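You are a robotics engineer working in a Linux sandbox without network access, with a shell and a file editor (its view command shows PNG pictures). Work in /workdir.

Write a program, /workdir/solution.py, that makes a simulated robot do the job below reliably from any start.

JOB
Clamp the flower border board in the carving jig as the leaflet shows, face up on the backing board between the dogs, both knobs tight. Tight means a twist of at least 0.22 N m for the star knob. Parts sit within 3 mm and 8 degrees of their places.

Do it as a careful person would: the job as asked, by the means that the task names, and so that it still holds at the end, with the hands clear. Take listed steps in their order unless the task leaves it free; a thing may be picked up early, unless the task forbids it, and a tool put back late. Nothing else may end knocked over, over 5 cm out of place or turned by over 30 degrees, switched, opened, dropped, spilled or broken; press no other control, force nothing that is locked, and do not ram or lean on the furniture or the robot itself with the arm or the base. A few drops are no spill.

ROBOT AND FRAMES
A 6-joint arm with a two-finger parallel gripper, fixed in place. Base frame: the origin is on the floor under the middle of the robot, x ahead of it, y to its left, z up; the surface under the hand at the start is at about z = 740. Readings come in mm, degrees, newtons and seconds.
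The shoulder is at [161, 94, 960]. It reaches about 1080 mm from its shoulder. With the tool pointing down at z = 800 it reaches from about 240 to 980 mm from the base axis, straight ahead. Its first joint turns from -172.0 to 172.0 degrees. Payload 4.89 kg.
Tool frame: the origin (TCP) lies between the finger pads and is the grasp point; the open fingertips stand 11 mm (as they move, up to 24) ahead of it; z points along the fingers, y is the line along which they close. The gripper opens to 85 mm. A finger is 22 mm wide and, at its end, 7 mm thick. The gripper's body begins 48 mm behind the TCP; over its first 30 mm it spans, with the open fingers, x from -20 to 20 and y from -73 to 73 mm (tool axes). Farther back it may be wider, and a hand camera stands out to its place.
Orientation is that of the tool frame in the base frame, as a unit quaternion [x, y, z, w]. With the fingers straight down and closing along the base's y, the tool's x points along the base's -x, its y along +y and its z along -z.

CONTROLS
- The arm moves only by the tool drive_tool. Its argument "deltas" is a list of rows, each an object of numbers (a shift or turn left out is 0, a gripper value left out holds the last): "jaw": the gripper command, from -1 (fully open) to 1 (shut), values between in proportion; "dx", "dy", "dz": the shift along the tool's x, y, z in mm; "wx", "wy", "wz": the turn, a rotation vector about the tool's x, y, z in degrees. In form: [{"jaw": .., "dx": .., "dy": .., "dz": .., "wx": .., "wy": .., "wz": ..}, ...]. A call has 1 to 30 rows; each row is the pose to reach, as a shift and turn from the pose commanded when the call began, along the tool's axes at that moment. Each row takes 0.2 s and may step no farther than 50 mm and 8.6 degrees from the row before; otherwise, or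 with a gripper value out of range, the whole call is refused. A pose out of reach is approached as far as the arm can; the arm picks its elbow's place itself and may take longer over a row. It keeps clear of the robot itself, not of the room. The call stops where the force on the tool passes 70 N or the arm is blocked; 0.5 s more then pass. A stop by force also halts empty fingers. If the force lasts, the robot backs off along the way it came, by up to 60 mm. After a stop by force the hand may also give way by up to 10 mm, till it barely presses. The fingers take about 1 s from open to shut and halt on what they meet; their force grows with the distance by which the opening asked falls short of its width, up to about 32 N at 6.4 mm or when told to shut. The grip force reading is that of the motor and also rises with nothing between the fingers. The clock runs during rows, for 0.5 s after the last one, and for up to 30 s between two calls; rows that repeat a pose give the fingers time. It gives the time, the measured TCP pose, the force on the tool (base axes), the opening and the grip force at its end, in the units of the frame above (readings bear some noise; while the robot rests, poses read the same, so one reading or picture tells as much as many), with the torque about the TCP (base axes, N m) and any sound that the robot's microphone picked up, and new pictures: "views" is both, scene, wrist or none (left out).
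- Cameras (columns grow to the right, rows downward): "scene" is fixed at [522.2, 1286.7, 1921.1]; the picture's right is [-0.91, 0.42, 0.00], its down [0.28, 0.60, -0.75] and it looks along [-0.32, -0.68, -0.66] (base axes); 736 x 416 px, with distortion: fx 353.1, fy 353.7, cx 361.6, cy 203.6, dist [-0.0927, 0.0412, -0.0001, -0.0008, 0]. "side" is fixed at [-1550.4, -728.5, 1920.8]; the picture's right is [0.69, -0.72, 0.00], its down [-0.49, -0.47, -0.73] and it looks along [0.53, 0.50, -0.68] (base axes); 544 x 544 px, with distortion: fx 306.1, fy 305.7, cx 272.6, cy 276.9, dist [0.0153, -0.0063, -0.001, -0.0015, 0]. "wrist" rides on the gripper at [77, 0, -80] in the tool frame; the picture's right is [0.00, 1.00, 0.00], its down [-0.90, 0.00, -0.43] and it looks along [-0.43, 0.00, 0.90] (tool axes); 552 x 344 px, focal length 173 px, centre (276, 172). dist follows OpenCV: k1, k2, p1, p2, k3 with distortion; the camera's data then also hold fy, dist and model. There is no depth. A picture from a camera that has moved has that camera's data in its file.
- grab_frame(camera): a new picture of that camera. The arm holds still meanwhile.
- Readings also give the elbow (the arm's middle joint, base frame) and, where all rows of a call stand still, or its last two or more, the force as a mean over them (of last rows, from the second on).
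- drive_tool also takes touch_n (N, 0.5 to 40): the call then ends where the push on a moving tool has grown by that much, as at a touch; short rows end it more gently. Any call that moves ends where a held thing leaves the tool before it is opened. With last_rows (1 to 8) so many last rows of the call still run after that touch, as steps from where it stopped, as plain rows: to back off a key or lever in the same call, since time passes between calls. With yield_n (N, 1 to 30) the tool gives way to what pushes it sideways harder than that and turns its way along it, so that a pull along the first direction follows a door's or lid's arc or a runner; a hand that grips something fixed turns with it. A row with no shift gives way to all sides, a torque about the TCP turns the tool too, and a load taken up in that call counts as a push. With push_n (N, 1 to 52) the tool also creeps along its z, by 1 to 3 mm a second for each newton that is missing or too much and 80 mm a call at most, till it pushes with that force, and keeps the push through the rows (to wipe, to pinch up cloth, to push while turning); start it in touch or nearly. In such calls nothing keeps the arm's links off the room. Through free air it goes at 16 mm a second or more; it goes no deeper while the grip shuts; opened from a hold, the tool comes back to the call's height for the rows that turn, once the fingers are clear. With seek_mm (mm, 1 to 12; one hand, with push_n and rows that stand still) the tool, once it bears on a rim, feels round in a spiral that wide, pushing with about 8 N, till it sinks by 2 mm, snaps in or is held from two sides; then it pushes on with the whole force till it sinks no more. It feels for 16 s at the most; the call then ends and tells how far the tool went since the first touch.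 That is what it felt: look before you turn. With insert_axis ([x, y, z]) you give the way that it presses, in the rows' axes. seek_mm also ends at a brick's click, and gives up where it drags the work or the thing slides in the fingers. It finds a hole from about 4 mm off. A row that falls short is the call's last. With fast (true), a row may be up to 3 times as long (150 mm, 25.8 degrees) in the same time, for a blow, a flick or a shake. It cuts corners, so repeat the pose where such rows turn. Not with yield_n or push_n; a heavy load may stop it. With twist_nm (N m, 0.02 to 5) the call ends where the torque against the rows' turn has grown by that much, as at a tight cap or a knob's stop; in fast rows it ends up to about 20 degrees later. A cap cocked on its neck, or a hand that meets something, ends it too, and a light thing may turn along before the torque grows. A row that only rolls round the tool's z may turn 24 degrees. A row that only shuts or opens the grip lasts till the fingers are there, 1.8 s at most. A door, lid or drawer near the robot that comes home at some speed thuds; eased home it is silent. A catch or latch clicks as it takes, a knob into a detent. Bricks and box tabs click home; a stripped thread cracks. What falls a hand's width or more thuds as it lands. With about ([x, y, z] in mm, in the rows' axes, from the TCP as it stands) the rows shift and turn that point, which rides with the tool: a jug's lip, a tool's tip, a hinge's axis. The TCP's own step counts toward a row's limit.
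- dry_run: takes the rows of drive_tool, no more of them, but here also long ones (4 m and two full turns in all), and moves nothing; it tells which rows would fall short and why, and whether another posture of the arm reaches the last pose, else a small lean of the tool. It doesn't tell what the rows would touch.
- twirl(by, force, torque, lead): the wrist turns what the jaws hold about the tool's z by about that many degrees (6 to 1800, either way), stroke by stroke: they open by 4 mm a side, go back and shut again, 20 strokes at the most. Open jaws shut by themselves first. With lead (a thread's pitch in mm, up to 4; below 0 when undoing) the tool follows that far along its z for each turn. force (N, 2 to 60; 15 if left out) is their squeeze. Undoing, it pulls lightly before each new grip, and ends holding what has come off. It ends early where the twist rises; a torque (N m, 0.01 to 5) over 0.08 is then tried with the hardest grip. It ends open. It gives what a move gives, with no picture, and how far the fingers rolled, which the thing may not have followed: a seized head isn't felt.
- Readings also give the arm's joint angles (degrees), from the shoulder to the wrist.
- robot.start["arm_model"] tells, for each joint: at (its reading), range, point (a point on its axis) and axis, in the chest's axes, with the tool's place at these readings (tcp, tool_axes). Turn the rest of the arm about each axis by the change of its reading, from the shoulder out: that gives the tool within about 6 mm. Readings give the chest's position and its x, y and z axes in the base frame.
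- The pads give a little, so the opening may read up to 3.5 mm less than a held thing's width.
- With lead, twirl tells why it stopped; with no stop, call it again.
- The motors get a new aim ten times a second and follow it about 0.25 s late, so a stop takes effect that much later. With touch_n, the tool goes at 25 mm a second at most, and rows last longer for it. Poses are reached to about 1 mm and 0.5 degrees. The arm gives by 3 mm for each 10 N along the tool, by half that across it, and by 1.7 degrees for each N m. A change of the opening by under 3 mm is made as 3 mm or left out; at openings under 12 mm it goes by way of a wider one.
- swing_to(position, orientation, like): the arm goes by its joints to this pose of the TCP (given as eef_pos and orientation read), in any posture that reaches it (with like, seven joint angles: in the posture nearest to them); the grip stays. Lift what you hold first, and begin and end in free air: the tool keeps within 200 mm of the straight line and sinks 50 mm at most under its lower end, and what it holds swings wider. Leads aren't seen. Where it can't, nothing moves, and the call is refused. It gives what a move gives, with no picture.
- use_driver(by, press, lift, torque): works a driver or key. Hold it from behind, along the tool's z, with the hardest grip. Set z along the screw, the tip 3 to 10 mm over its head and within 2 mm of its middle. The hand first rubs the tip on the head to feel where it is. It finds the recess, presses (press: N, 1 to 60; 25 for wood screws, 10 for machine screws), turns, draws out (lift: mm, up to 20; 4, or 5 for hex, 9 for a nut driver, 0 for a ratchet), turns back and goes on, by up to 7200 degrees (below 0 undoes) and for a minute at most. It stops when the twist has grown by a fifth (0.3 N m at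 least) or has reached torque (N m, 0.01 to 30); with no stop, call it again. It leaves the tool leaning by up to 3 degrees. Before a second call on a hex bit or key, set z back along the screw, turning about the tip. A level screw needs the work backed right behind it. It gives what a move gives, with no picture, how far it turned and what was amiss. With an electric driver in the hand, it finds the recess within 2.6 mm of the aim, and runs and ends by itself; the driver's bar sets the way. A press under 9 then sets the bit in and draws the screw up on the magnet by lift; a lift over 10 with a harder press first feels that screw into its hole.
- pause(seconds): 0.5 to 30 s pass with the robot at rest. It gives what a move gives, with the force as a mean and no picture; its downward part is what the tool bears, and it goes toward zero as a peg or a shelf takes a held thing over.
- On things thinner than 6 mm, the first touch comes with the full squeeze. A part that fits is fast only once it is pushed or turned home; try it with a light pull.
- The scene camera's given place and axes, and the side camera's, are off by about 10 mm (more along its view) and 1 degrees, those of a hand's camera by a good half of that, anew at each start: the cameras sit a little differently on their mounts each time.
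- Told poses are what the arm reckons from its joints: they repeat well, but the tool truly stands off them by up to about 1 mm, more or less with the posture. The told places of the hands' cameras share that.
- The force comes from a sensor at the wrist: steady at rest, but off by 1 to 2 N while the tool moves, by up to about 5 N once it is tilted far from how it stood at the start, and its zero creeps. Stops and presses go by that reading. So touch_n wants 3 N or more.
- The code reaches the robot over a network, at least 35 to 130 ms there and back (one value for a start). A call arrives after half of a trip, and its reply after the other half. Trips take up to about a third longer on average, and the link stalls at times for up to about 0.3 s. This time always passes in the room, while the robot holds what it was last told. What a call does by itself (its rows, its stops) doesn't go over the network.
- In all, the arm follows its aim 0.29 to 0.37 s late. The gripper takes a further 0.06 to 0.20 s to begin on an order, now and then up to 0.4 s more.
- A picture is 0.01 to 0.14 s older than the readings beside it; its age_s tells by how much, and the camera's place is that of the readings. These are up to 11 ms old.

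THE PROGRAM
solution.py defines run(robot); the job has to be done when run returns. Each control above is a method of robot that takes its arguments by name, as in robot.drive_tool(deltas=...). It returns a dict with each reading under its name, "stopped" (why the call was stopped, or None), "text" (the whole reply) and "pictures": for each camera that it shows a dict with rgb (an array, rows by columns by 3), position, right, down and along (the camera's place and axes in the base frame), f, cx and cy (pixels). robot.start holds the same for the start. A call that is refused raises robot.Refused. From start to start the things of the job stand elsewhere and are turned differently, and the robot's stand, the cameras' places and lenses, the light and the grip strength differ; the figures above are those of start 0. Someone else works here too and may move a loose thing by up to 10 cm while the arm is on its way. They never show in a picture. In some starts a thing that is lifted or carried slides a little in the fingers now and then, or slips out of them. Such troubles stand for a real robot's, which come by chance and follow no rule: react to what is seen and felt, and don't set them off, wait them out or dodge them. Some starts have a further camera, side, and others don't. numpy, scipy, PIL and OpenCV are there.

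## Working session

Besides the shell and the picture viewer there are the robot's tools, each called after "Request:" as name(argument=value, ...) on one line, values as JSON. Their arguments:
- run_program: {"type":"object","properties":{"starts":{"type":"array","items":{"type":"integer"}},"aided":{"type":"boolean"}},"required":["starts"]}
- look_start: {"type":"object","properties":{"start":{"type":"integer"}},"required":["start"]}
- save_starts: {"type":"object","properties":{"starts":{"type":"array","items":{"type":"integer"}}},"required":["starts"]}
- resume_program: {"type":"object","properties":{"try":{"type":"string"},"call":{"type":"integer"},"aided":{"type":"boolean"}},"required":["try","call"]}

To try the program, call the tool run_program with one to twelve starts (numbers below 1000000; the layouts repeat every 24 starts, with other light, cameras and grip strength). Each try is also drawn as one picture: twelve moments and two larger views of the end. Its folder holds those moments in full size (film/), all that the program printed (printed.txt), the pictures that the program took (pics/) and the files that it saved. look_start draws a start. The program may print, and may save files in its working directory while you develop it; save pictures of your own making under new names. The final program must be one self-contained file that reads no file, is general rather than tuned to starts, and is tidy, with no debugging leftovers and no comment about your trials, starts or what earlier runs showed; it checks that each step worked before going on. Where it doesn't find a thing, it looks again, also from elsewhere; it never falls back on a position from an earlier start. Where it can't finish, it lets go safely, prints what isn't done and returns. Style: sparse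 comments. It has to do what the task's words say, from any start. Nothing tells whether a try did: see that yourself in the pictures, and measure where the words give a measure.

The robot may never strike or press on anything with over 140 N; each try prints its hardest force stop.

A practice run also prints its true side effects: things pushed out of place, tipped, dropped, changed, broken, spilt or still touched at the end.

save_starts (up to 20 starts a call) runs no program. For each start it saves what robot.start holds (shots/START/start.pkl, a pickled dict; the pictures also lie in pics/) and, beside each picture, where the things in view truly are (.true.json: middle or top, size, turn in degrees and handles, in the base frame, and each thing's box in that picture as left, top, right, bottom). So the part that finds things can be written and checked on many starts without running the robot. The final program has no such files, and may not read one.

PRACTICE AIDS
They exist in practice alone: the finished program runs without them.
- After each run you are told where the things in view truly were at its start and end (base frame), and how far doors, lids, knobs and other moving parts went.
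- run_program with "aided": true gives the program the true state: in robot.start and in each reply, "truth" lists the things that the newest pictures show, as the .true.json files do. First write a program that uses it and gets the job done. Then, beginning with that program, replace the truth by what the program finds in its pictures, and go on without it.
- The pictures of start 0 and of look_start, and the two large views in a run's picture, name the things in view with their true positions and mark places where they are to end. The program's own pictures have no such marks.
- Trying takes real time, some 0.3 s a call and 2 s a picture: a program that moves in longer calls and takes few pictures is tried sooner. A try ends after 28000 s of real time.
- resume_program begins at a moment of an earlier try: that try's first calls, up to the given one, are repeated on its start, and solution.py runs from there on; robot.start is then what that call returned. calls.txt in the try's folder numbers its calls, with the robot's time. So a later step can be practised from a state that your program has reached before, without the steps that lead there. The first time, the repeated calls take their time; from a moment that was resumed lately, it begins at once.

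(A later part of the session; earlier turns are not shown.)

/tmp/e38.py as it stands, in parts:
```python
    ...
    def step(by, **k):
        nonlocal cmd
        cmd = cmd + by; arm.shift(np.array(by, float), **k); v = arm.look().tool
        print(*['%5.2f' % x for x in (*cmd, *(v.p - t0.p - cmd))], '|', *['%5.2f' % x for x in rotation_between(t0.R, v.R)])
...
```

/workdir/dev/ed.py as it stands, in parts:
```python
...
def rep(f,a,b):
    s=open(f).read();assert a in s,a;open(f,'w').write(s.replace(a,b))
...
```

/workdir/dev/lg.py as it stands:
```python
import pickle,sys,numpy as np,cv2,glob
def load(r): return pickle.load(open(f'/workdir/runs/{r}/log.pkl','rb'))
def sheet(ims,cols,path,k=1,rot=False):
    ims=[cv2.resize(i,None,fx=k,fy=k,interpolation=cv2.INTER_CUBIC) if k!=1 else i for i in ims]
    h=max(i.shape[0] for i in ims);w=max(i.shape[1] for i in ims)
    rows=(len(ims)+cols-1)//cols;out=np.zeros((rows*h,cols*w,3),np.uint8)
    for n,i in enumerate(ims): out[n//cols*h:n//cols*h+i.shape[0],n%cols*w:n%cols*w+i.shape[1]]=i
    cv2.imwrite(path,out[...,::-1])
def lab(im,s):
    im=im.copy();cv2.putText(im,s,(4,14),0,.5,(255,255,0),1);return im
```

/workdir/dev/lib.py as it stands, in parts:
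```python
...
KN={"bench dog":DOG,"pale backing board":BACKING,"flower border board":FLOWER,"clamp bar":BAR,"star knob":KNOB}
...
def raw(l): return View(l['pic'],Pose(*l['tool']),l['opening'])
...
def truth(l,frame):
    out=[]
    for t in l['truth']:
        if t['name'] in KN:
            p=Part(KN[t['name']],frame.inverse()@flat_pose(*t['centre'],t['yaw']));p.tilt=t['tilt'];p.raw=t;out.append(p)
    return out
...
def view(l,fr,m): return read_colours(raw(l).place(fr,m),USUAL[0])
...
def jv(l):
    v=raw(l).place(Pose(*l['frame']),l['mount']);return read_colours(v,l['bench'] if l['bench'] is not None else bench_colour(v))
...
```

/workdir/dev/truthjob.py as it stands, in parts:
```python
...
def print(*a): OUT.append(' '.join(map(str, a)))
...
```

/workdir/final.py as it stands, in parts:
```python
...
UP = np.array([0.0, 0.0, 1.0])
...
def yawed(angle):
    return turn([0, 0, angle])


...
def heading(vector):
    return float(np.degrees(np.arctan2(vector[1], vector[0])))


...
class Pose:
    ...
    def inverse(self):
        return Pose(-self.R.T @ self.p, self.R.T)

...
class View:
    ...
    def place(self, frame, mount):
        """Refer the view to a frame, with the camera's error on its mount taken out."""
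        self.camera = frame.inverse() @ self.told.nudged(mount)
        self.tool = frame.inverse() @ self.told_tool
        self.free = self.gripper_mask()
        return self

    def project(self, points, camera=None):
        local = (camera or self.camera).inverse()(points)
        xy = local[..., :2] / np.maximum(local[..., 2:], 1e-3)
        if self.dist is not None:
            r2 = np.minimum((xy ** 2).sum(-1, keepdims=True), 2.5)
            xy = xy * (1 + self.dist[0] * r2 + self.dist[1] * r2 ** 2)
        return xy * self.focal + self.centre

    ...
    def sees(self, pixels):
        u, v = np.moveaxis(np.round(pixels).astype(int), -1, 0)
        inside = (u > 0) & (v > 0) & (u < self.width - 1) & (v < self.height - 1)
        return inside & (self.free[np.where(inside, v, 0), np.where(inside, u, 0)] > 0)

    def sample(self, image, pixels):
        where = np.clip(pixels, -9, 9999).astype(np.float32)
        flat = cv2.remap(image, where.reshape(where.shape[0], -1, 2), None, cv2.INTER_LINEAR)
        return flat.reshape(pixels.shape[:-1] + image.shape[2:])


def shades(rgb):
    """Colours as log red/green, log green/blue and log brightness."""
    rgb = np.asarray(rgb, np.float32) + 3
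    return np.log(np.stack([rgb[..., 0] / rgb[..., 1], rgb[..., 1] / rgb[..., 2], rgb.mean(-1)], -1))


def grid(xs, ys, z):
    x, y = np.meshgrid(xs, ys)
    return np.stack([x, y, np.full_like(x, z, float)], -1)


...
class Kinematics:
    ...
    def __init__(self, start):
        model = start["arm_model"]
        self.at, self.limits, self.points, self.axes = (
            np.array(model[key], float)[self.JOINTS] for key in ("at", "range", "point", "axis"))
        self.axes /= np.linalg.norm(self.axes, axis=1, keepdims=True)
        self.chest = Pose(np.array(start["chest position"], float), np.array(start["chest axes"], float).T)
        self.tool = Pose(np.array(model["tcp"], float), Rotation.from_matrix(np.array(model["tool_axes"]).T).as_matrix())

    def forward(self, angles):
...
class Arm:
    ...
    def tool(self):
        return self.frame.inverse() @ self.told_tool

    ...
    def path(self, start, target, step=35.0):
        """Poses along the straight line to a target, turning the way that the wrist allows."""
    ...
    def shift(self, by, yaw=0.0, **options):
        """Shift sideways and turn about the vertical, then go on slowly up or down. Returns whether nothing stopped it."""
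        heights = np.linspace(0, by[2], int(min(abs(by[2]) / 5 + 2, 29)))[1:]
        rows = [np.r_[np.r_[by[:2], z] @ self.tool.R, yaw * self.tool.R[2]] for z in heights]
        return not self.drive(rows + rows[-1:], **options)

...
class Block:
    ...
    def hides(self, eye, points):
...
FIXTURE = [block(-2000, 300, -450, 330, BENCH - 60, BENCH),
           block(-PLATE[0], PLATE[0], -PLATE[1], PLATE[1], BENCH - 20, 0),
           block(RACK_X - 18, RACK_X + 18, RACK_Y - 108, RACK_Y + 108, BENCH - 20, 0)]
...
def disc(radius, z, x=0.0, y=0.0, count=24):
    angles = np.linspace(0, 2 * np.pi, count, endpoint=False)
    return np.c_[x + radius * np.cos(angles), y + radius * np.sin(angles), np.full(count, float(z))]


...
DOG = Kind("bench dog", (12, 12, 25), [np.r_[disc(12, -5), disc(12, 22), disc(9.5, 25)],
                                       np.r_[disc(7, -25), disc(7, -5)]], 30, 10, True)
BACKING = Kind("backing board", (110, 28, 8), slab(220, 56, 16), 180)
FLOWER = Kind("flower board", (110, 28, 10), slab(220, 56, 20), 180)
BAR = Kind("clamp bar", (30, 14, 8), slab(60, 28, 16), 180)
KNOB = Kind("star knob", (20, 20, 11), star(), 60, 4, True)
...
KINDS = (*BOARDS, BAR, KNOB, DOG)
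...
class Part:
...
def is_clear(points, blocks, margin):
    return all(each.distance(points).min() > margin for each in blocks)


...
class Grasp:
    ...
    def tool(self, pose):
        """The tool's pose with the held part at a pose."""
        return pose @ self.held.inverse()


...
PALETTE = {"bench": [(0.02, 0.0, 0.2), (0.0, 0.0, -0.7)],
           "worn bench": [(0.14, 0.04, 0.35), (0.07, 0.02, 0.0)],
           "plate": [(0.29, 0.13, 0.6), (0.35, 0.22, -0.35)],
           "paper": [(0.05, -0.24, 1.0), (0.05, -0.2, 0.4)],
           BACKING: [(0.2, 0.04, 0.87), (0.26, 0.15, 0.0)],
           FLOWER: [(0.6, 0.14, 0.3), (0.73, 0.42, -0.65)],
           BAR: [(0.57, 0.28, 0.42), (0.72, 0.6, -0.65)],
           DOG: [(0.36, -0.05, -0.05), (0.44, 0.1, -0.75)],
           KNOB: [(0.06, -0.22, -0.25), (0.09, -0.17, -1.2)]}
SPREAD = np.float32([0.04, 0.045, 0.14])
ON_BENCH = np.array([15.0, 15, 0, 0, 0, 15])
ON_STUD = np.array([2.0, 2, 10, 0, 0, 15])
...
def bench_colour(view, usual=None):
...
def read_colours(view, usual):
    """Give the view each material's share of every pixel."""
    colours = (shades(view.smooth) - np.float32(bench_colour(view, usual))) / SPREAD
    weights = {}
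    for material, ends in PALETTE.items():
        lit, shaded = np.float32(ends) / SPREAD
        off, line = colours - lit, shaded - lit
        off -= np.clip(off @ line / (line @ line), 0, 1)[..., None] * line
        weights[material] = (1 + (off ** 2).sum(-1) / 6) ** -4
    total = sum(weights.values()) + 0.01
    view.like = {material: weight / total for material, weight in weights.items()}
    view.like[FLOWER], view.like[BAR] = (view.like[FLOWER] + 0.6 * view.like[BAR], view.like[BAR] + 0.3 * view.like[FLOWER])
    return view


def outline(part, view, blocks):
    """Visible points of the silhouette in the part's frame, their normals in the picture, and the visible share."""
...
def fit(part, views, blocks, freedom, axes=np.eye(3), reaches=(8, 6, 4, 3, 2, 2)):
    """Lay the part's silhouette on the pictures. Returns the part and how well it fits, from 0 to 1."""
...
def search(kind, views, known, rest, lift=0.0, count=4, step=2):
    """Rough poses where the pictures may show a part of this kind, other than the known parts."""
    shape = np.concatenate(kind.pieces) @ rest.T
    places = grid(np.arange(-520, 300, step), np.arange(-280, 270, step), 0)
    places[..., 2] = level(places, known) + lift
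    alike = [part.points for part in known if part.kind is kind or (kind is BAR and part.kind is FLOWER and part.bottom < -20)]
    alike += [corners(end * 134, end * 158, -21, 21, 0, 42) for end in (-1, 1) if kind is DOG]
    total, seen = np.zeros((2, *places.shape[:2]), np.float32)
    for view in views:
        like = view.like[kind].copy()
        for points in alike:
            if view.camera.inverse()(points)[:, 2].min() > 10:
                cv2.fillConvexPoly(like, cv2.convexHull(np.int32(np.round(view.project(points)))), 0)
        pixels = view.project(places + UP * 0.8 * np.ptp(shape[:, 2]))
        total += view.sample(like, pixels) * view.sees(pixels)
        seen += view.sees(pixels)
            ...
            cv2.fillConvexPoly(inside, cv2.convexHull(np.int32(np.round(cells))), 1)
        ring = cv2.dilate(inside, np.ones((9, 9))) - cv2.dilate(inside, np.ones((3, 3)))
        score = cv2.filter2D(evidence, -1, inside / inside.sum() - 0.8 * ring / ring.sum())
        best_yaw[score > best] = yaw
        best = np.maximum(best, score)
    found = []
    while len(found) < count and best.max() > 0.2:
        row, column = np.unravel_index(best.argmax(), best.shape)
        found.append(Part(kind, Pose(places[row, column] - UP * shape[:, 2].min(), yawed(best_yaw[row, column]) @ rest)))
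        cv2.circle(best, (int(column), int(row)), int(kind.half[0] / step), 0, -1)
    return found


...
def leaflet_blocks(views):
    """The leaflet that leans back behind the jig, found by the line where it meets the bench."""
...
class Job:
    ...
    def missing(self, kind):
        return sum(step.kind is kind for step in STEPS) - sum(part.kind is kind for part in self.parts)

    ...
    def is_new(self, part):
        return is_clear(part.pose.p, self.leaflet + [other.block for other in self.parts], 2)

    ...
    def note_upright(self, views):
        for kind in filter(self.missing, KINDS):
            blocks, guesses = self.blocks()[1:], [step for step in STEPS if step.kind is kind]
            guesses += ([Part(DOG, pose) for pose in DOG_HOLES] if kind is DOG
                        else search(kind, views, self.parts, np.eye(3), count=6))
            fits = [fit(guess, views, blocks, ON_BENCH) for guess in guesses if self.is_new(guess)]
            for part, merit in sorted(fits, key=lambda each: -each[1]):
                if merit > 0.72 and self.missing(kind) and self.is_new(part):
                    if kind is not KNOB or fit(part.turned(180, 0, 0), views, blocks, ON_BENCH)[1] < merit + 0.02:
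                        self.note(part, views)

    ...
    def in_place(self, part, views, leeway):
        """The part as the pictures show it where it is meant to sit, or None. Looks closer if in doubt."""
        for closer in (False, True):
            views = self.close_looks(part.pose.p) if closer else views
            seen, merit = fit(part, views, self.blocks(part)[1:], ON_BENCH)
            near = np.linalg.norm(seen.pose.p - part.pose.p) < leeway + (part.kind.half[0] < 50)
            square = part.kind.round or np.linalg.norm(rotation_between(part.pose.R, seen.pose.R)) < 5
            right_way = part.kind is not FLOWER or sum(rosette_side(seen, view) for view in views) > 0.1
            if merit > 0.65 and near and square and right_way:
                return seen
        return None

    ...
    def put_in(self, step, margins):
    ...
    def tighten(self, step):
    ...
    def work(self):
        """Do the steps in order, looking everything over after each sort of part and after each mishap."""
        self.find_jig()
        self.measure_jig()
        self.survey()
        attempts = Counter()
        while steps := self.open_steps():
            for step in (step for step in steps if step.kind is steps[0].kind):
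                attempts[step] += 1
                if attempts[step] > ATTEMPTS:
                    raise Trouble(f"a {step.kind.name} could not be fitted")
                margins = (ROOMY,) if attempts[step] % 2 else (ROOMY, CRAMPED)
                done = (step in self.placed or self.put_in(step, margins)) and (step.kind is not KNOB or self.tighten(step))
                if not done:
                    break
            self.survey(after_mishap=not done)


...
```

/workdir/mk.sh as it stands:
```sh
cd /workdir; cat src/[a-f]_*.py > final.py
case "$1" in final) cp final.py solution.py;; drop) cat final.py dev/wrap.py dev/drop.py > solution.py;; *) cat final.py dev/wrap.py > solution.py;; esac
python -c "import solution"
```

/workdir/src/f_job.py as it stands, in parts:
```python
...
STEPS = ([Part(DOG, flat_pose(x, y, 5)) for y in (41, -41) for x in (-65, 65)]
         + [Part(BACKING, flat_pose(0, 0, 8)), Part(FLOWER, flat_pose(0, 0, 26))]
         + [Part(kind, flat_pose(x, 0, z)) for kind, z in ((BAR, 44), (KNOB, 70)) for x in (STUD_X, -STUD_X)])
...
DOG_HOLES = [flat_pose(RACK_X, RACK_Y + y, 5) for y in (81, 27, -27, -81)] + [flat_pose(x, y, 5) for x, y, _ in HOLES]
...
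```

View /workdir/v/a.png

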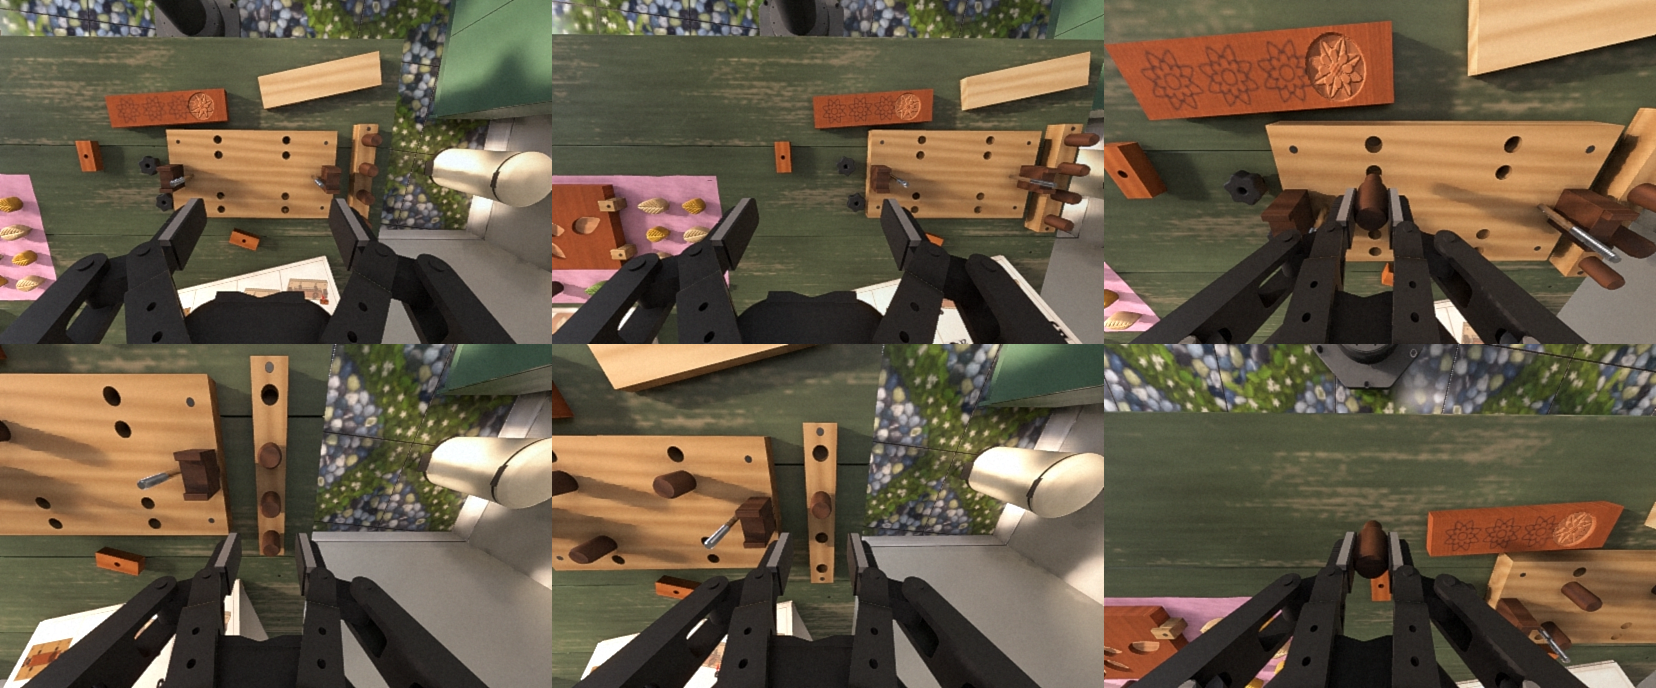

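```bash
cd /workdir; cat > /tmp/col.py <<'E'
import sys; sys.path.insert(0,'/workdir/dev')
from lib import *
from multiprocessing import Pool
runs=sorted(os.path.basename(p) for p in glob.glob('/workdir/runs/0[34][0679]_start*')+glob.glob('/workdir/runs/046_start*') if os.path.exists(p+'/log.pkl'))
runs=sorted(set(runs))
def one(r):
    L=load(r);out={}
    for l in L:
        if l['bench'] is None or not l['truth'] or l['tag'] not in('survey','reach_for','put_in','in_place'): continue
        fr=Pose(*l['frame']);v=raw(l).place(fr,l['mount']);b=bench_colour(v,l['bench']);T=truth(l,fr)
        S=shades(v.smooth)-b
        for p in T:
            if p.tilt>5: continue
            if v.camera.inverse()(p.points)[:,2].min()<20: continue
            pts=np.concatenate(p.kind.pieces[:1])*[.6,.6,.7]
            if p.kind is DOG: pts=np.r_[disc(7,3),disc(7,22)]
            if p.kind is KNOB: pts=np.r_[disc(12,8)]
            px=v.project(p.pose(pts))
            if not v.sees(px).all(): continue
            bl=FIXTURE[3:]+[q.block for q in T if q is not p]
            if any(e.hides(v.camera.p,p.pose(pts)).any() for e in bl): continue
            m=np.zeros(S.shape[:2],np.uint8);cv2.fillConvexPoly(m,cv2.convexHull(np.int32(np.round(px))),1)
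            c=S[m>0];out.setdefault(p.kind.name,[]).append(c[np.random.permutation(len(c))[:60]])
    return r,{k:np.concatenate(x) for k,x in out.items()},L[-1]['bench']
with Pool(8) as P: R=P.map(one,runs)
pickle.dump(R,open('/tmp/col.pkl','wb'))
for r,o,b in R:
    c=o.get('bench dog')
    if c is None: continue
    q=np.percentile(c[:,2],[10,30,70,90]);lo=c[c[:,2]<q[1]];hi=c[c[:,2]>q[2]]
    print(r,b.round(2),'lit',np.median(hi,0).round(2),'shade',np.median(lo,0).round(2))
E
nproc; python /tmp/col.py
```

```text
2
036_start101 [0.01 0.23 4.34] lit [ 0.39 -0.01 -0.05] shade [ 0.41  0.01 -0.43]
036_start102 [0.01 0.3  4.17] lit [ 0.39 -0.03 -0.07] shade [ 0.43  0.06 -0.47]
036_start103 [0.04 0.3  4.36] lit [ 0.35 -0.04 -0.03] shade [ 0.37  0.01 -0.56]
036_start104 [0.1  0.3  4.27] lit [ 0.36 -0.03 -0.08] shade [ 0.43  0.05 -0.5 ]
036_start105 [-0.03  0.23  4.49] lit [ 0.34 -0.03 -0.07] shade [ 0.4   0.02 -0.54]
036_start22 [0.03 0.28 4.43] lit [ 0.35 -0.03 -0.07] shade [ 0.38  0.01 -0.47]
037_start103 [0.04 0.31 4.35] lit [ 0.35 -0.04 -0.05] shade [ 0.36 -0.   -0.49]
037_start106 [0.06 0.29 4.32] lit [ 0.36 -0.04 -0.05] shade [ 0.41  0.04 -0.47]
037_start107 [0.03 0.29 4.48] lit [ 0.35 -0.03 -0.06] shade [ 0.38  0.   -0.41]
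037_start108 [0.02 0.27 4.36] lit [ 0.35 -0.03 -0.06] shade [ 0.39  0.01 -0.47]
037_start109 [0.1  0.32 4.38] lit [ 0.36 -0.03 -0.03] shade [ 0.39  0.02 -0.56]
037_start110 [0.04 0.27 4.47] lit [ 0.35 -0.03 -0.11] shade [ 0.39  0.01 -0.53]
037_start111 [0.05 0.27 4.5 ] lit [ 0.36 -0.04 -0.07] shade [ 0.41  0.03 -0.47]
037_start22 [0.03 0.28 4.43] lit [ 0.35 -0.03 -0.09] shade [ 0.38  0.01 -0.49]
040_start107 [0.03 0.29 4.48] lit [ 0.35 -0.04 -0.06] shade [ 0.38 -0.   -0.41]
040_start112 [0.12 0.28 4.55] lit [ 0.35 -0.04 -0.1 ] shade [ 0.4   0.02 -0.44]
040_start113 [0.08 0.33 4.48] lit [ 0.41 -0.02 -0.13] shade [ 0.45  0.07 -0.52]
040_start114 [0.03 0.34 4.16] lit [ 0.39 -0.02 -0.03] shade [ 0.42  0.05 -0.41]
040_start115 [-0.    0.26  4.4 ] lit [ 0.35 -0.03 -0.06] shade [ 0.37 -0.01 -0.48]
040_start116 [0.07 0.34 4.31] lit [ 0.37 -0.04 -0.05] shade [ 0.43  0.06 -0.46]
040_start117 [0.03 0.29 4.31] lit [ 0.35 -0.03 -0.08] shade [ 0.38  0.01 -0.5 ]
040_start118 [0.03 0.3  4.49] lit [ 0.34 -0.05 -0.11] shade [ 0.4   0.02 -0.46]
040_start119 [0.07 0.29 4.55] lit [ 0.37 -0.04 -0.05] shade [ 0.4   0.02 -0.47]
040_start120 [0.01 0.26 4.4 ] lit [ 0.34 -0.05 -0.06] shade [ 0.39  0.01 -0.48]
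046_start200 [-0.04  0.26  4.27] lit [ 0.36 -0.03 -0.1 ] shade [ 0.39  0.01 -0.43]
046_start201 [0.05 0.29 4.45] lit [ 0.35 -0.03 -0.08] shade [ 0.39  0.   -0.46]
046_start202 [0.   0.26 4.27] lit [ 0.37 -0.02 -0.07] shade [ 0.4   0.03 -0.52]
046_start203 [0.04 0.26 4.65] lit [ 0.34 -0.05 -0.05] shade [ 0.39  0.02 -0.47]
046_start204 [0.03 0.31 4.56] lit [ 0.36 -0.04 -0.01] shade [ 0.4   0.02 -0.42]
046_start205 [0.17 0.36 4.34] lit [ 0.36 -0.02 -0.07] shade [ 0.39  0.02 -0.47]
046_start206 [0.05 0.34 4.68] lit [ 0.36 -0.04 -0.06] shade [ 0.4   0.03 -0.43]
046_start207 [-0.05  0.2   4.31] lit [ 0.36 -0.03 -0.08] shade [ 0.42  0.04 -0.51]
046_start208 [0.03 0.27 4.41] lit [ 0.35 -0.04 -0.08] shade [ 0.4   0.02 -0.58]
046_start209 [0.01 0.29 4.43] lit [ 0.45 -0.   -0.1 ] shade [ 0.47  0.07 -0.65]
046_start210 [0.02 0.31 4.3 ] lit [ 0.37 -0.02 -0.04] shade [ 0.4   0.02 -0.37]
046_start211 [0.03 0.27 4.7 ] lit [ 0.4  -0.04 -0.11] shade [ 0.42  0.03 -0.45]
```

```bash
cd /workdir; cat > /tmp/col2.py <<'E'
import sys; sys.path.insert(0,'/workdir/dev')
from lib import *
R=pickle.load(open('/tmp/col.pkl','rb'))
seen=set()
for r,o,b in R:
    s=r.split('start')[1]
    if s in seen: continue
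    seen.add(s)
    L=load(r);l=[x for x in L if x['tag']=='survey'][0];v=raw(l).place(Pose(*l['frame']),l['mount'])
    px=v.project(grid(np.arange(-100,101,4),np.arange(-28,29,4),0));pl=(shades(v.sample(v.smooth,px))-b)[v.sees(px)]
    t=f'{s:>4} b{b.round(2)} pl{np.median(pl,0).round(2)}'
    for k in KN:
        c=o.get(k)
        if c is None: continue
        hi=c[c[:,2]>np.percentile(c[:,2],50)]
        t+=f' {k.split()[-1][:3]}{np.median(hi,0).round(2)}'
    print(t.replace(' 0.',' .').replace('-0.','-.').replace('[0.','[.').replace('  ',' '))
E
python /tmp/col2.py
```

```text
 101 b[.01 .23 4.34] pl[.28 .14 .49] dog[ .39 -.01 -.11] bar[.57 .29 .41] kno[ .07 -.23 -.37]
 102 b[.01 .3 4.17] pl[.31 .15 .5 ] dog[ .39 -.02 -.13] bar[.6 .33 .37] kno[ .07 -.23 -.34]
 103 b[.04 .3 4.36] pl[.27 .16 .57] dog[ .35 -.04 -.09] bar[.54 .28 .41] kno[ .05 -.23 -.37]
 104 b[.1 .3 4.27] pl[.29 .15 .53] dog[ .36 -.03 -.12] bar[.59 .33 .36] kno[ .08 -.21 -.34]
 105 b[-.03 .23 4.49] pl[.27 .15 .56] dog[ .35 -.03 -.12] bar[.56 .29 .39] kno[ .08 -.21 -.33]
 22 b[.03 .28 4.43] pl[.27 .16 .51] dog[ .35 -.03 -.12] bar[.56 .27 .36] kno[ .08 -.21 -.24]
 106 b[.06 .29 4.32] pl[.28 .15 .51] dog[ .37 -.03 -.1 ] bar[.59 .3 .35] kno[ .08 -.22 -.38]
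 107 b[.03 .29 4.48] pl[.28 .16 .52] dog[ .35 -.03 -.11] bar[.58 .32 .34] kno[ .07 -.21 -.35]
 108 b[.02 .27 4.36] pl[.27 .16 .53] dog[ .35 -.03 -.11] bar[.57 .32 .4 ] kno[ .08 -.21 -.32]
 109 b[.1 .32 4.38] pl[.26 .15 .6 ] dog[ .36 -.03 -.08] bar[.54 .29 .41] kno[ .06 -.22 -.37]
 110 b[.04 .27 4.47] pl[.27 .16 .49] dog[ .35 -.03 -.16] bar[.56 .3 .39] kno[ .07 -.22 -.36]
 111 b[.05 .27 4.5 ] pl[.28 .16 .52] dog[ .37 -.03 -.11] bar[.58 .33 .36] kno[ .08 -.22 -.37]
 112 b[.12 .28 4.55] pl[.25 .15 .46] dog[ .35 -.04 -.14] bar[.53 .26 .41] kno[ .07 -.21 -.33]
 113 b[.08 .33 4.48] pl[.29 .14 .45] dog[ .41 -.01 -.17] bar[.59 .34 .37] kno[ .08 -.24 -.43]
 114 b[.03 .34 4.16] pl[.28 .14 .57] dog[ .39 -.01 -.08] bar[.59 .3 .41] kno[ .08 -.22 -.34]
 115 b[-.  .26 4.4 ] pl[.27 .15 .53] dog[ .35 -.03 -.11] bar[.56 .3 .35] kno[ .08 -.21 -.37]
 116 b[.07 .34 4.31] pl[.28 .16 .52] dog[ .37 -.03 -.1 ] bar[.59 .31 .37] kno[ .07 -.22 -.32]
 117 b[.03 .29 4.31] pl[.27 .16 .52] dog[ .35 -.03 -.13] bar[.58 .31 .31] kno[ .07 -.22 -.33]
 118 b[.03 .3 4.49] pl[.28 .15 .44] dog[ .35 -.04 -.16] bar[.58 .28 .35] kno[ .08 -.23 -.32]
 119 b[.07 .29 4.55] pl[.26 .15 .5 ] dog[ .38 -.03 -.11] bar[.54 .3 .36] kno[ .07 -.23 -.37]
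 120 b[.01 .26 4.4 ] pl[.27 .15 .51] dog[ .34 -.04 -.11] bar[.57 .29 .36] kno[ .07 -.22 -.26]
 200 b[-.04 .26 4.27] pl[.29 .14 .46] dog[ .36 -.02 -.15] bar[.59 .3 .35] kno[ .07 -.22 -.34]
 201 b[.05 .29 4.45] pl[.26 .15 .52] dog[ .35 -.03 -.12] bar[.55 .29 .39] kno[ .07 -.22 -.31]
 202 b[.  .26 4.27] pl[.29 .15 .54] dog[ .37 -.02 -.12] bar[.6 .31 .36] kno[ .07 -.23 -.37]
 203 b[.04 .26 4.65] pl[.26 .15 .5 ] dog[ .35 -.04 -.1 ] bar[.55 .33 .35] kno[ .07 -.21 -.38]
 204 b[.03 .31 4.56] pl[.27 .15 .53] dog[ .37 -.04 -.06] bar[.54 .34 .42] kno[ .08 -.22 -.36]
 205 b[.17 .36 4.34] pl[.26 .14 .55] dog[ .36 -.02 -.11] bar[.54 .29 .41] kno[ .06 -.23 -.34]
 206 b[.05 .34 4.68] pl[.26 .15 .47] dog[ .36 -.03 -.11] bar[.55 .31 .38] kno[ .07 -.22 -.34]
 207 b[-.05 .2  4.31] pl[.28 .15 .52] dog[ .36 -.03 -.12] bar[.59 .31 .34] kno[ .08 -.22 -.32]
 208 b[.03 .27 4.41] pl[.26 .14 .53] dog[ .35 -.03 -.12] bar[.55 .28 .4 ] kno[ .07 -.21 -.34]
 209 b[.01 .29 4.43] pl[.29 .14 .52] dog[ .45 -.01 -.17] bar[.62 .37 .33] kno[ .08 -.27 -.46]
 210 b[.02 .31 4.3 ] pl[.28 .14 .55] dog[ .37 -.01 -.09] bar[.57 .27 .41] kno[ .07 -.23 -.32]
 211 b[.03 .27 4.7 ] pl[.27 .12 .45] dog[ .4 -.04 -.16] bar[.54 .32 .42] kno[ .08 -.24 -.48]
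```

```bash
cd /workdir; cat > /tmp/dg.py <<'E'
import sys; sys.path.insert(0,'/workdir/dev')
from lib import *
import lib
from multiprocessing import Pool
runs=['046_start209','046_start211','040_start113','040_start118','046_start205','036_start102']
def rc(view,usual,variant):
    colours=(shades(view.smooth)-np.float32(bench_colour(view,usual)))
    weights={}
    for material,ends in PALETTE.items():
        sp=SPREAD
        if material is DOG: ends,sp=variant
        sp=np.float32(sp)
        lit,shaded=np.float32(ends)/sp
        off,line=colours/sp-lit,shaded-lit
        off-=np.clip(off@line/(line@line),0,1)[...,None]*line
        weights[material]=(1+(off**2).sum(-1)/6)**-4
    total=sum(weights.values())+0.01
    view.like={m:w/total for m,w in weights.items()}
    return view
V={'old':([(0.36,-0.05,-0.05),(0.44,0.1,-0.75)],[.04,.045,.14]),
   'a':([(0.39,-0.04,-0.05),(0.45,0.08,-0.8)],[.06,.045,.14]),
   'b':([(0.39,-0.04,0.0),(0.46,0.08,-0.85)],[.075,.05,.16])}
def one(r):
    L=load(r);out={k:dict(t=[],f=[],g=[]) for k in V}
    groups=[[L[i],L[i+1]] for i in range(1,len(L)-1) if L[i]['tag']=='survey' and L[i-1]['tag'] not in('survey','in_place') and L[i+1]['tag']=='survey'][:7]
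    for k,var in V.items():
        for g in groups:
            fr=Pose(*g[0]['frame']);vs=[rc(raw(l).place(fr,l['mount']),l['bench'],var) for l in g]
            T={id(p):p for l in g for p in truth(l,fr)}.values();T=list(T)
            dogs=[p for p in T if p.kind is DOG]
            for h in DOG_HOLES:
                there=any(np.linalg.norm(p.pose.p[:2]-h.p[:2])<8 for p in dogs)
                bl=FIXTURE[1:]+[p.block for p in T if np.linalg.norm(p.pose.p[:2]-h.p[:2])>8]
                s,m=fit(Part(DOG,h),vs,bl,ON_BENCH)
                if there: out[k]['t'].append(m)
                elif all(np.linalg.norm(p.pose.p[:2]-s.pose.p[:2])>14 for p in dogs): out[k]['f'].append(m)
        for l in L:
            if l['tag']=='check_grip' and l['load'] and l['load'][0]=='bench dog' and len(out[k]['g'])<3:
                v=rc(raw(l).place(Pose(*l['frame']),l['mount']),l['bench'],var)
                out[k]['g'].append(fit(Part(DOG,v.tool@Pose(*l['load'][1:])),[v],[],np.array([2,.5,3,0,3,1]),v.tool.R)[1])
    return r,out
with Pool(2) as P:
    for r,o in P.map(one,runs):
        for k,x in o.items(): print(r,k,'true',np.sort(x['t'])[:4],'med %.2f'%np.median(x['t']),'false',np.sort(x['f'])[-2:],'grip',np.array(x['g']))
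E
time python /tmp/dg.py
```

```text
046_start209 old true [0.47 0.57 0.57 0.58] med 0.75 false [0.03 0.04] grip [0.41 0.52 0.73]
046_start209 a true [0.62 0.73 0.74 0.75] med 0.83 false [0.03 0.05] grip [0.5  0.73 0.9 ]
046_start209 b true [0.74 0.78 0.8  0.8 ] med 0.88 false [0.08 0.08] grip [0.66 0.89 0.9 ]
046_start211 old true [0.81 0.82 0.85 0.85] med 0.94 false [0.03 0.03] grip [0.94 0.85 0.82]
046_start211 a true [0.83 0.84 0.85 0.86] med 0.94 false [0.03 0.03] grip [0.94 0.86 0.87]
046_start211 b true [0.81 0.85 0.85 0.86] med 0.95 false [0.04 0.04] grip [0.94 0.86 0.87]
040_start113 old true [0.69 0.73 0.74 0.77] med 0.94 false [0.01 0.02] grip [0.92 0.69 0.81]
040_start113 a true [0.74 0.76 0.76 0.83] med 0.95 false [0.01 0.01] grip [0.94 0.87 0.91]
040_start113 b true [0.79 0.8  0.81 0.83] med 0.95 false [0.01 0.02] grip [0.95 0.87 0.92]
040_start118 old true [0.84 0.84 0.86 0.88] med 0.92 false [0.02 0.02] grip [0.91 0.84 0.93]
040_start118 a true [0.84 0.85 0.86 0.88] med 0.92 false [0.02 0.03] grip [0.91 0.84 0.93]
040_start118 b true [0.84 0.85 0.85 0.88] med 0.91 false [0.03 0.06] grip [0.91 0.85 0.93]
046_start205 old true [0.82 0.83 0.85 0.86] med 0.92 false [0. 0.] grip [0.93 0.83 0.94]
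046_start205 a true [0.82 0.83 0.86 0.86] med 0.92 false [0. 0.] grip [0.93 0.83 0.94]
046_start205 b true [0.82 0.83 0.86 0.87] med 0.92 false [0. 0.] grip [0.93 0.83 0.93]
036_start102 old true [0.86 0.86 0.88 0.89] med 0.95 false [0.03 0.04] grip [0.93 0.85 0.86]
036_start102 a true [0.86 0.86 0.88 0.9 ] med 0.95 false [0.02 0.04] grip [0.94 0.85 0.86]
036_start102 b true [0.86 0.86 0.89 0.9 ] med 0.95 false [0.04 0.05] grip [0.94 0.85 0.86]
real	0m26.062s
user	0m47.978s
sys	0m0.617s
```

```bash
cd /workdir; cat > /tmp/dg2.py <<'E'
import sys; sys.path.insert(0,'/workdir/dev')
from lib import *
from multiprocessing import Pool
runs=['046_start209','046_start211','040_start113','040_start118','046_start205','036_start102','046_start207','046_start206','040_start114','040_start112']
def rc(view,usual,variant):
    colours=(shades(view.smooth)-np.float32(bench_colour(view,usual)))
    weights={}
    for material,ends in PALETTE.items():
        sp=SPREAD
        if material in variant: ends,sp=variant[material]
        sp=np.float32(sp)
        lit,shaded=np.float32(ends)/sp
        off,line=colours/sp-lit,shaded-lit
        off-=np.clip(off@line/(line@line),0,1)[...,None]*line
        weights[material]=(1+(off**2).sum(-1)/6)**-4
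    total=sum(weights.values())+0.01
    view.like={m:w/total for m,w in weights.items()}
    view.like[FLOWER], view.like[BAR] = (view.like[FLOWER] + 0.6 * view.like[BAR], view.like[BAR] + 0.3 * view.like[FLOWER])
    return view
D=([(0.39,-0.04,0.0),(0.46,0.08,-0.85)],[.075,.05,.16])
W=[.07,.055,.16]
V={'old':{},'b':{DOG:D},'c':{DOG:D,FLOWER:(PALETTE[FLOWER],W),BAR:(PALETTE[BAR],W),KNOB:(PALETTE[KNOB],[.045,.055,.16])},
   'd':{k:(D[0] if k is DOG else e,[.06,.05,.16]) for k,e in PALETTE.items()}}
def one(r):
    L=load(r);out={k:{kk.name:[] for kk in KINDS} for k in V}
    groups=[[L[i],L[i+1]] for i in range(1,len(L)-1) if L[i]['tag']=='survey' and L[i-1]['tag'] not in('survey','in_place') and L[i+1]['tag']=='survey'][:7]
    for k,var in V.items():
        for g in groups:
            fr=Pose(*g[0]['frame']);vs=[rc(raw(l).place(fr,l['mount']),l['bench'],var) for l in g]
            T={tuple(p.pose.p.round(-1)):p for l in g for p in truth(l,fr)};T=list(T.values())
            for p in T:
                if p.tilt>5 or (p.kind is BACKING and any(q.kind is FLOWER and q.pose.p[2]>0 for q in T)): continue
                bl=FIXTURE[1:]+[q.block for q in T if q is not p]
                if sum(outline(p,v,bl)[2] for v in vs)<.4: continue
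                out[k][p.kind.name].append(fit(p,vs,bl,ON_BENCH)[1])
    return r,out
with Pool(2) as P: R=P.map(one,runs)
for kk in KINDS:
    for k in V:
        a=np.concatenate([o[k][kk.name] for r,o in R]);print(f'{kk.name:14}',k,len(a),np.sort(a)[:5],np.percentile(a,[5,25,50]))
E
time python /tmp/dg2.py
```

```text
flower board   old 63 [0.75 0.76 0.76 0.77 0.77] [0.77 0.82 0.86]
flower board   b 63 [0.75 0.75 0.76 0.76 0.77] [0.76 0.82 0.86]
flower board   c 63 [0.75 0.76 0.77 0.78 0.78] [0.78 0.82 0.86]
flower board   d 63 [0.76 0.76 0.77 0.77 0.77] [0.77 0.82 0.86]
backing board  old 32 [0.42 0.68 0.74 0.78 0.82] [0.72 0.85 0.88]
backing board  b 32 [0.42 0.68 0.74 0.78 0.82] [0.72 0.85 0.88]
backing board  c 32 [0.42 0.68 0.74 0.78 0.82] [0.71 0.85 0.88]
backing board  d 32 [0.74 0.75 0.78 0.81 0.82] [0.77 0.86 0.88]
clamp bar      old 126 [0.49 0.52 0.59 0.62 0.69] [0.71 0.8  0.86]
clamp bar      b 126 [0.49 0.51 0.58 0.62 0.69] [0.71 0.8  0.86]
clamp bar      c 126 [0.49 0.58 0.62 0.63 0.7 ] [0.71 0.8  0.87]
clamp bar      d 126 [0.49 0.57 0.62 0.62 0.7 ] [0.71 0.8  0.87]
star knob      old 126 [0.81 0.82 0.82 0.83 0.83] [0.83 0.88 0.91]
star knob      b 126 [0.8  0.82 0.83 0.83 0.83] [0.83 0.88 0.91]
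star knob      c 126 [0.82 0.82 0.83 0.83 0.83] [0.83 0.88 0.91]
star knob      d 126 [0.82 0.82 0.83 0.83 0.83] [0.84 0.88 0.91]
bench dog      old 252 [0.47 0.57 0.58 0.59 0.6 ] [0.74 0.86 0.92]
bench dog      b 252 [0.75 0.77 0.78 0.79 0.79] [0.81 0.88 0.93]
bench dog      c 252 [0.57 0.71 0.73 0.73 0.74] [0.79 0.87 0.93]
bench dog      d 252 [0.49 0.65 0.67 0.69 0.69] [0.78 0.87 0.92]
real	0m57.294s
user	1m36.999s
sys	0m0.578s
```

```bash
cd /workdir; cat > /tmp/dg3.py <<'E'
exec(open('/tmp/dg2.py').read().split("D=([")[0])
runs=[r for r,_,_ in pickle.load(open('/tmp/col.pkl','rb'))][6:]
D=[(0.39,-0.04,0.0),(0.46,0.08,-0.85)]
def allw(w,dog): return {k:((D,dog) if k is DOG else (e,w)) for k,e in PALETTE.items()}
V={'b':{DOG:(D,[.075,.05,.16])},'e':allw([.05,.05,.15],[.085,.055,.17]),'f':allw([.06,.05,.16],[.1,.06,.18])}
def one(r):
    L=load(r);out={k:dict(t={kk.name:[] for kk in KINDS},f={kk.name:[] for kk in KINDS}) for k in V}
    groups=[[L[i],L[i+1]] for i in range(1,len(L)-1) if L[i]['tag']=='survey' and L[i-1]['tag'] not in('survey','in_place') and L[i+1]['tag']=='survey'][:3]
    for k,var in V.items():
        for n,g in enumerate(groups):
            fr=Pose(*g[0]['frame']);vs=[rc(raw(l).place(fr,l['mount']),l['bench'],var) for l in g]
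            T={tuple(p.pose.p.round(-1)):p for l in g for p in truth(l,fr)};T=list(T.values())
            for p in T:
                if p.tilt>5 or (p.kind is BACKING and any(q.kind is FLOWER and q.pose.p[2]>0 for q in T)): continue
                bl=FIXTURE[1:]+[q.block for q in T if q is not p]
                if sum(outline(p,v,bl)[2] for v in vs)<.4: continue
                out[k]['t'][p.kind.name].append((fit(p,vs,bl,ON_BENCH)[1],r,n))
            if n==0:
              known=[]
              for kk in KINDS:
                gs=[s for s in STEPS if s.kind is kk]+([Part(DOG,h) for h in DOG_HOLES] if kk is DOG else search(kk,vs,known,np.eye(3),count=6))
                for gq in gs:
                    s,m=fit(gq,vs,FIXTURE[1:]+[q.block for q in known],ON_BENCH)
                    if not any(p.kind is kk and np.linalg.norm(p.pose.p[:2]-s.pose.p[:2])<12 for p in T) and is_clear(s.pose.p,[q.block for q in known],2): out[k]['f'][kk.name].append((m,r,n))
                known+=[p for p in T if p.kind is kk]
    return r,out
with Pool(2) as P: R=P.map(one,runs)
for kk in KINDS:
    for k in V:
        a=sorted(sum([o[k]['t'][kk.name] for r,o in R],[]));f=sorted(sum([o[k]['f'][kk.name] for r,o in R],[]))
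        print(f'{kk.name:14}',k,len(a),np.array([x[0] for x in a[:5]]),a[0][1:],'false',np.array([x[0] for x in f[-4:]]),f[-1][1:])
E
time python /tmp/dg3.py
```

```text
flower board   b 90 [0.74 0.75 0.75 0.76 0.77] ('037_start107', 0) false [0.31 0.32 0.33 0.39] ('046_start201', 0)
flower board   e 90 [0.75 0.75 0.75 0.77 0.77] ('037_start107', 0) false [0.32 0.33 0.33 0.39] ('046_start201', 0)
flower board   f 90 [0.75 0.75 0.76 0.77 0.77] ('037_start107', 0) false [0.32 0.32 0.33 0.39] ('046_start201', 0)
backing board  b 90 [0.42 0.44 0.65 0.68 0.74] ('046_start206', 0) false [0.44 0.45 0.46 0.46] ('037_start109', 0)
backing board  e 90 [0.61 0.65 0.74 0.78 0.81] ('046_start206', 0) false [0.44 0.46 0.46 0.46] ('037_start109', 0)
backing board  f 90 [0.74 0.75 0.78 0.8  0.81] ('040_start118', 0) false [0.44 0.46 0.46 0.47] ('037_start109', 0)
clamp bar      b 180 [0.71 0.71 0.72 0.77 0.77] ('046_start209', 2) false [0.41 0.42 0.42 0.43] ('037_start111', 0)
clamp bar      e 180 [0.72 0.72 0.73 0.77 0.77] ('046_start209', 2) false [0.41 0.42 0.43 0.43] ('037_start111', 0)
clamp bar      f 180 [0.71 0.72 0.73 0.77 0.77] ('037_start22', 0) false [0.41 0.41 0.42 0.44] ('037_start111', 0)
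star knob      b 179 [0.69 0.7  0.71 0.71 0.73] ('037_start107', 2) false [0.53 0.54 0.56 0.68] ('046_start209', 0)
star knob      e 179 [0.68 0.71 0.72 0.72 0.73] ('037_start107', 2) false [0.51 0.54 0.57 0.69] ('046_start209', 0)
star knob      f 179 [0.68 0.71 0.71 0.72 0.73] ('037_start107', 2) false [0.5  0.55 0.56 0.66] ('046_start209', 0)
bench dog      b 359 [0.78 0.79 0.79 0.8  0.8 ] ('046_start207', 2) false [0.02 0.03 0.04 0.05] ('046_start203', 0)
bench dog      e 359 [0.78 0.78 0.79 0.8  0.8 ] ('046_start209', 0) false [0.02 0.04 0.05 0.06] ('046_start203', 0)
bench dog      f 359 [0.75 0.79 0.79 0.8  0.8 ] ('046_start209', 0) false [0.03 0.04 0.05 0.06] ('046_start203', 0)
real	2m5.171s
user	3m51.507s
sys	0m2.356s
```

```bash
cd /workdir; cat dev/ed.py; cat > /tmp/lf.py <<'E'
import sys; sys.path.insert(0,'/workdir/dev')
from lib import *
runs=[r for r,_,_ in pickle.load(open('/tmp/col.pkl','rb'))][6:]
out={}
for r in runs:
    L=load(r);g=[x for x in L if x['tag']=='survey'][:2];b=leaflet_blocks([jv(x) for x in g])
    out[r]=np.r_[b[0].pose.p,heading(b[0].pose.R[:,0])] if b else np.zeros(4)
if sys.argv[1]=='old': pickle.dump(out,open('/tmp/lf.pkl','wb'))
else:
    o=pickle.load(open('/tmp/lf.pkl','rb'))
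    for r in runs:
        if abs(o[r]-out[r]).max()>2.1: print(r,o[r],out[r])
E
python /tmp/lf.py old
python - <<'E'
import sys; sys.path.insert(0,'/workdir/dev')
from ed import *
rep(E,'''DOG: [(0.36, -0.05, -0.05), (0.44, 0.1, -0.75)],''','''DOG: [(0.39, -0.04, 0.0), (0.46, 0.08, -0.85)],''')
rep(E,'''SPREAD = np.float32([0.04, 0.045, 0.14])
''','''SPREAD, DOG_SPREAD = np.float32([[0.06, 0.05, 0.16], [0.1, 0.06, 0.18]])
''')
rep(E,'''    colours = (shades(view.smooth) - np.float32(bench_colour(view, usual))) / SPREAD
''','''    colours = shades(view.smooth) - np.float32(bench_colour(view, usual))
''')
rep(E,'''        lit, shaded = np.float32(ends) / SPREAD
        off, line = colours - lit, shaded - lit
''','''        spread = DOG_SPREAD if material is DOG else SPREAD
        lit, shaded = np.float32(ends) / spread
        off, line = colours / spread - lit, shaded - lit
''')
rep(E,'''    view.like = {material: weight / total for material, weight in weights.items()}
    view.like[FLOWER], view.like[BAR] = (view.like[FLOWER] + 0.6 * view.like[BAR], view.like[BAR] + 0.3 * view.like[FLOWER])
''','''    like = {material: weight / total for material, weight in weights.items()}
    view.like = like | {FLOWER: like[FLOWER] + 0.6 * like[BAR], BAR: like[BAR] + 0.3 * like[FLOWER]}
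''')
E
python --version; python /tmp/lf.py new
```

```text
def sub(f,a,b,new):
    s=open(f).read();i=s.index(a);j=s.index(b,i) if b else len(s);open(f,'w').write(s[:i]+new+s[j:])
def rep(f,a,b):
    s=open(f).read();assert a in s,a;open(f,'w').write(s.replace(a,b))
A,B,C,D,E,F=['/workdir/src/'+n+'.py' for n in 'a_head b_view c_arm d_model e_see f_job'.split()]
Python 3.13.15
037_start108 [  22.77 -348.67   63.27    1.  ] [  20.   -348.17   63.27    0.  ]
040_start115 [ -85.53 -383.82   63.27   -2.  ] [ -82.76 -383.83   63.27   -1.  ]
```

```bash
cd /workdir; python - <<'E'
import sys; sys.path.insert(0,'/workdir/dev')
from ed import *
rep(F,'''                if merit > 0.72 and self.missing(kind) and self.is_new(part):''','''                if merit > (0.6 if kind is DOG else 0.72) and self.missing(kind) and self.is_new(part):''')
rep(F,'''            if merit > 0.65 and near and square and right_way:''','''            if merit > (0.55 if part.kind is DOG else 0.65) and near and square and right_way:''')
rep(C,'''        self.tool = Pose(np.array(model["tcp"], float), Rotation.from_matrix(np.array(model["tool_axes"]).T).as_matrix())
''','''        tool_axes = Rotation.from_matrix(np.array(model["tool_axes"]).T).as_matrix()
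        self.tool = Pose(np.array(model["tcp"], float), tool_axes)
''')
rep(C,'''"""Shift sideways and turn about the vertical, then go on slowly up or down. Returns whether nothing stopped it."""''','''"""Shift sideways, turn about the vertical and go on slowly up or down. Returns whether it ran to its end."""''')
rep(E,'''    alike = [part.points for part in known if part.kind is kind or (kind is BAR and part.kind is FLOWER and part.bottom < -20)]
''','''    alike = [part.points for part in known
             if part.kind is kind or (kind is BAR and part.kind is FLOWER and part.bottom < -20)]
''')
rep(E,'''        found.append(Part(kind, Pose(places[row, column] - UP * shape[:, 2].min(), yawed(best_yaw[row, column]) @ rest)))
''','''        pose = Pose(places[row, column] - UP * shape[:, 2].min(), yawed(best_yaw[row, column]) @ rest)
        found.append(Part(kind, pose))
''')
rep(F,'''                done = (step in self.placed or self.put_in(step, margins)) and (step.kind is not KNOB or self.tighten(step))
''','''                fitted = step in self.placed or self.put_in(step, margins)
                done = fitted and (step.kind is not KNOB or self.tighten(step))
''')
E
awk 'length>120{print FILENAME": "FNR": "$0}' src/*.py; sh mk.sh; grep -n -B2 -A1 '^# ------' final.py | head -50
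```

```text
src/f_job.py: 65:         """Go to the target, or to a pose right over it. The hand turns on the way, or where the arm has reach for it."""
98-
99-
100:# ---------------------------------------------------------------- pictures
101-
--
178-
179-
180:# ---------------------------------------------------------------- finding the jig
181-
--
315-
316-
317:# ---------------------------------------------------------------- the arm
318-
--
485-        return view.place(self.frame, self.mount)
486-
487:# ---------------------------------------------------------------- things and grasps
488-
--
666-
667-
668:# ---------------------------------------------------------------- seeing the parts
669-
--
892-
893-
894:# ---------------------------------------------------------------- the job
895-
```

```bash
cd /workdir; python - <<'E'
import sys; sys.path.insert(0,'/workdir/dev')
from ed import *
rep(F,'''"""Go to the target, or to a pose right over it. The hand turns on the way, or where the arm has reach for it."""''','''"""Go to the target or to a pose right over it. The hand turns on the way, or where the arm has the reach."""''')
s=open(D).read(); open(D,'w').write('\n'+s if not s.startswith('\n\n') else s)
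E
sh mk.sh; grep -n -B3 'things and grasps' final.py; cat dev/st.py; cp -r src src_bak6
```

```text
485-        return view.place(self.frame, self.mount)
486-
487-
488:# ---------------------------------------------------------------- things and grasps
import sys,re,glob,numpy as np
for r in sys.argv[1:]:
    T=open(f'/workdir/runs/{r}/out.txt').read()
    b=re.findall(r'lower \(P\[0.0, 0.0, (?:8|26).0\].*= True.*atP\[([^\]]*)\]',T)
    d=np.array([[float(x) for x in m.split(',')] for m in re.findall(r'in_place \(bench dog.* 2.60\) = bench dog\[([^\]]*)\]',T)]).reshape(-1,3)
    w=re.findall(r'wring \(\) = ([\d.]+)',T)
    mis=len(re.findall(r'put_in .*= False',T));sl=T.count('left the tool')
    q={}
    for k,v in re.findall(r'fit (\w+) q([\d.]+)',T): q[k]=min(q.get(k,1),float(v))
    print(r,'boards y',[x.split(',')[1].strip() for x in b],'dogs|y| %.2f'%abs(d[:,1]).mean() if len(d) else '','feel',T.count('went since'),'wring',*w,'mishaps',mis,'slips',sl,'stops',T.count('passed its limit'),'minq',*['%s %.2f'%(k[:5],v) for k,v in q.items() if k!='find_on_stud'])
```

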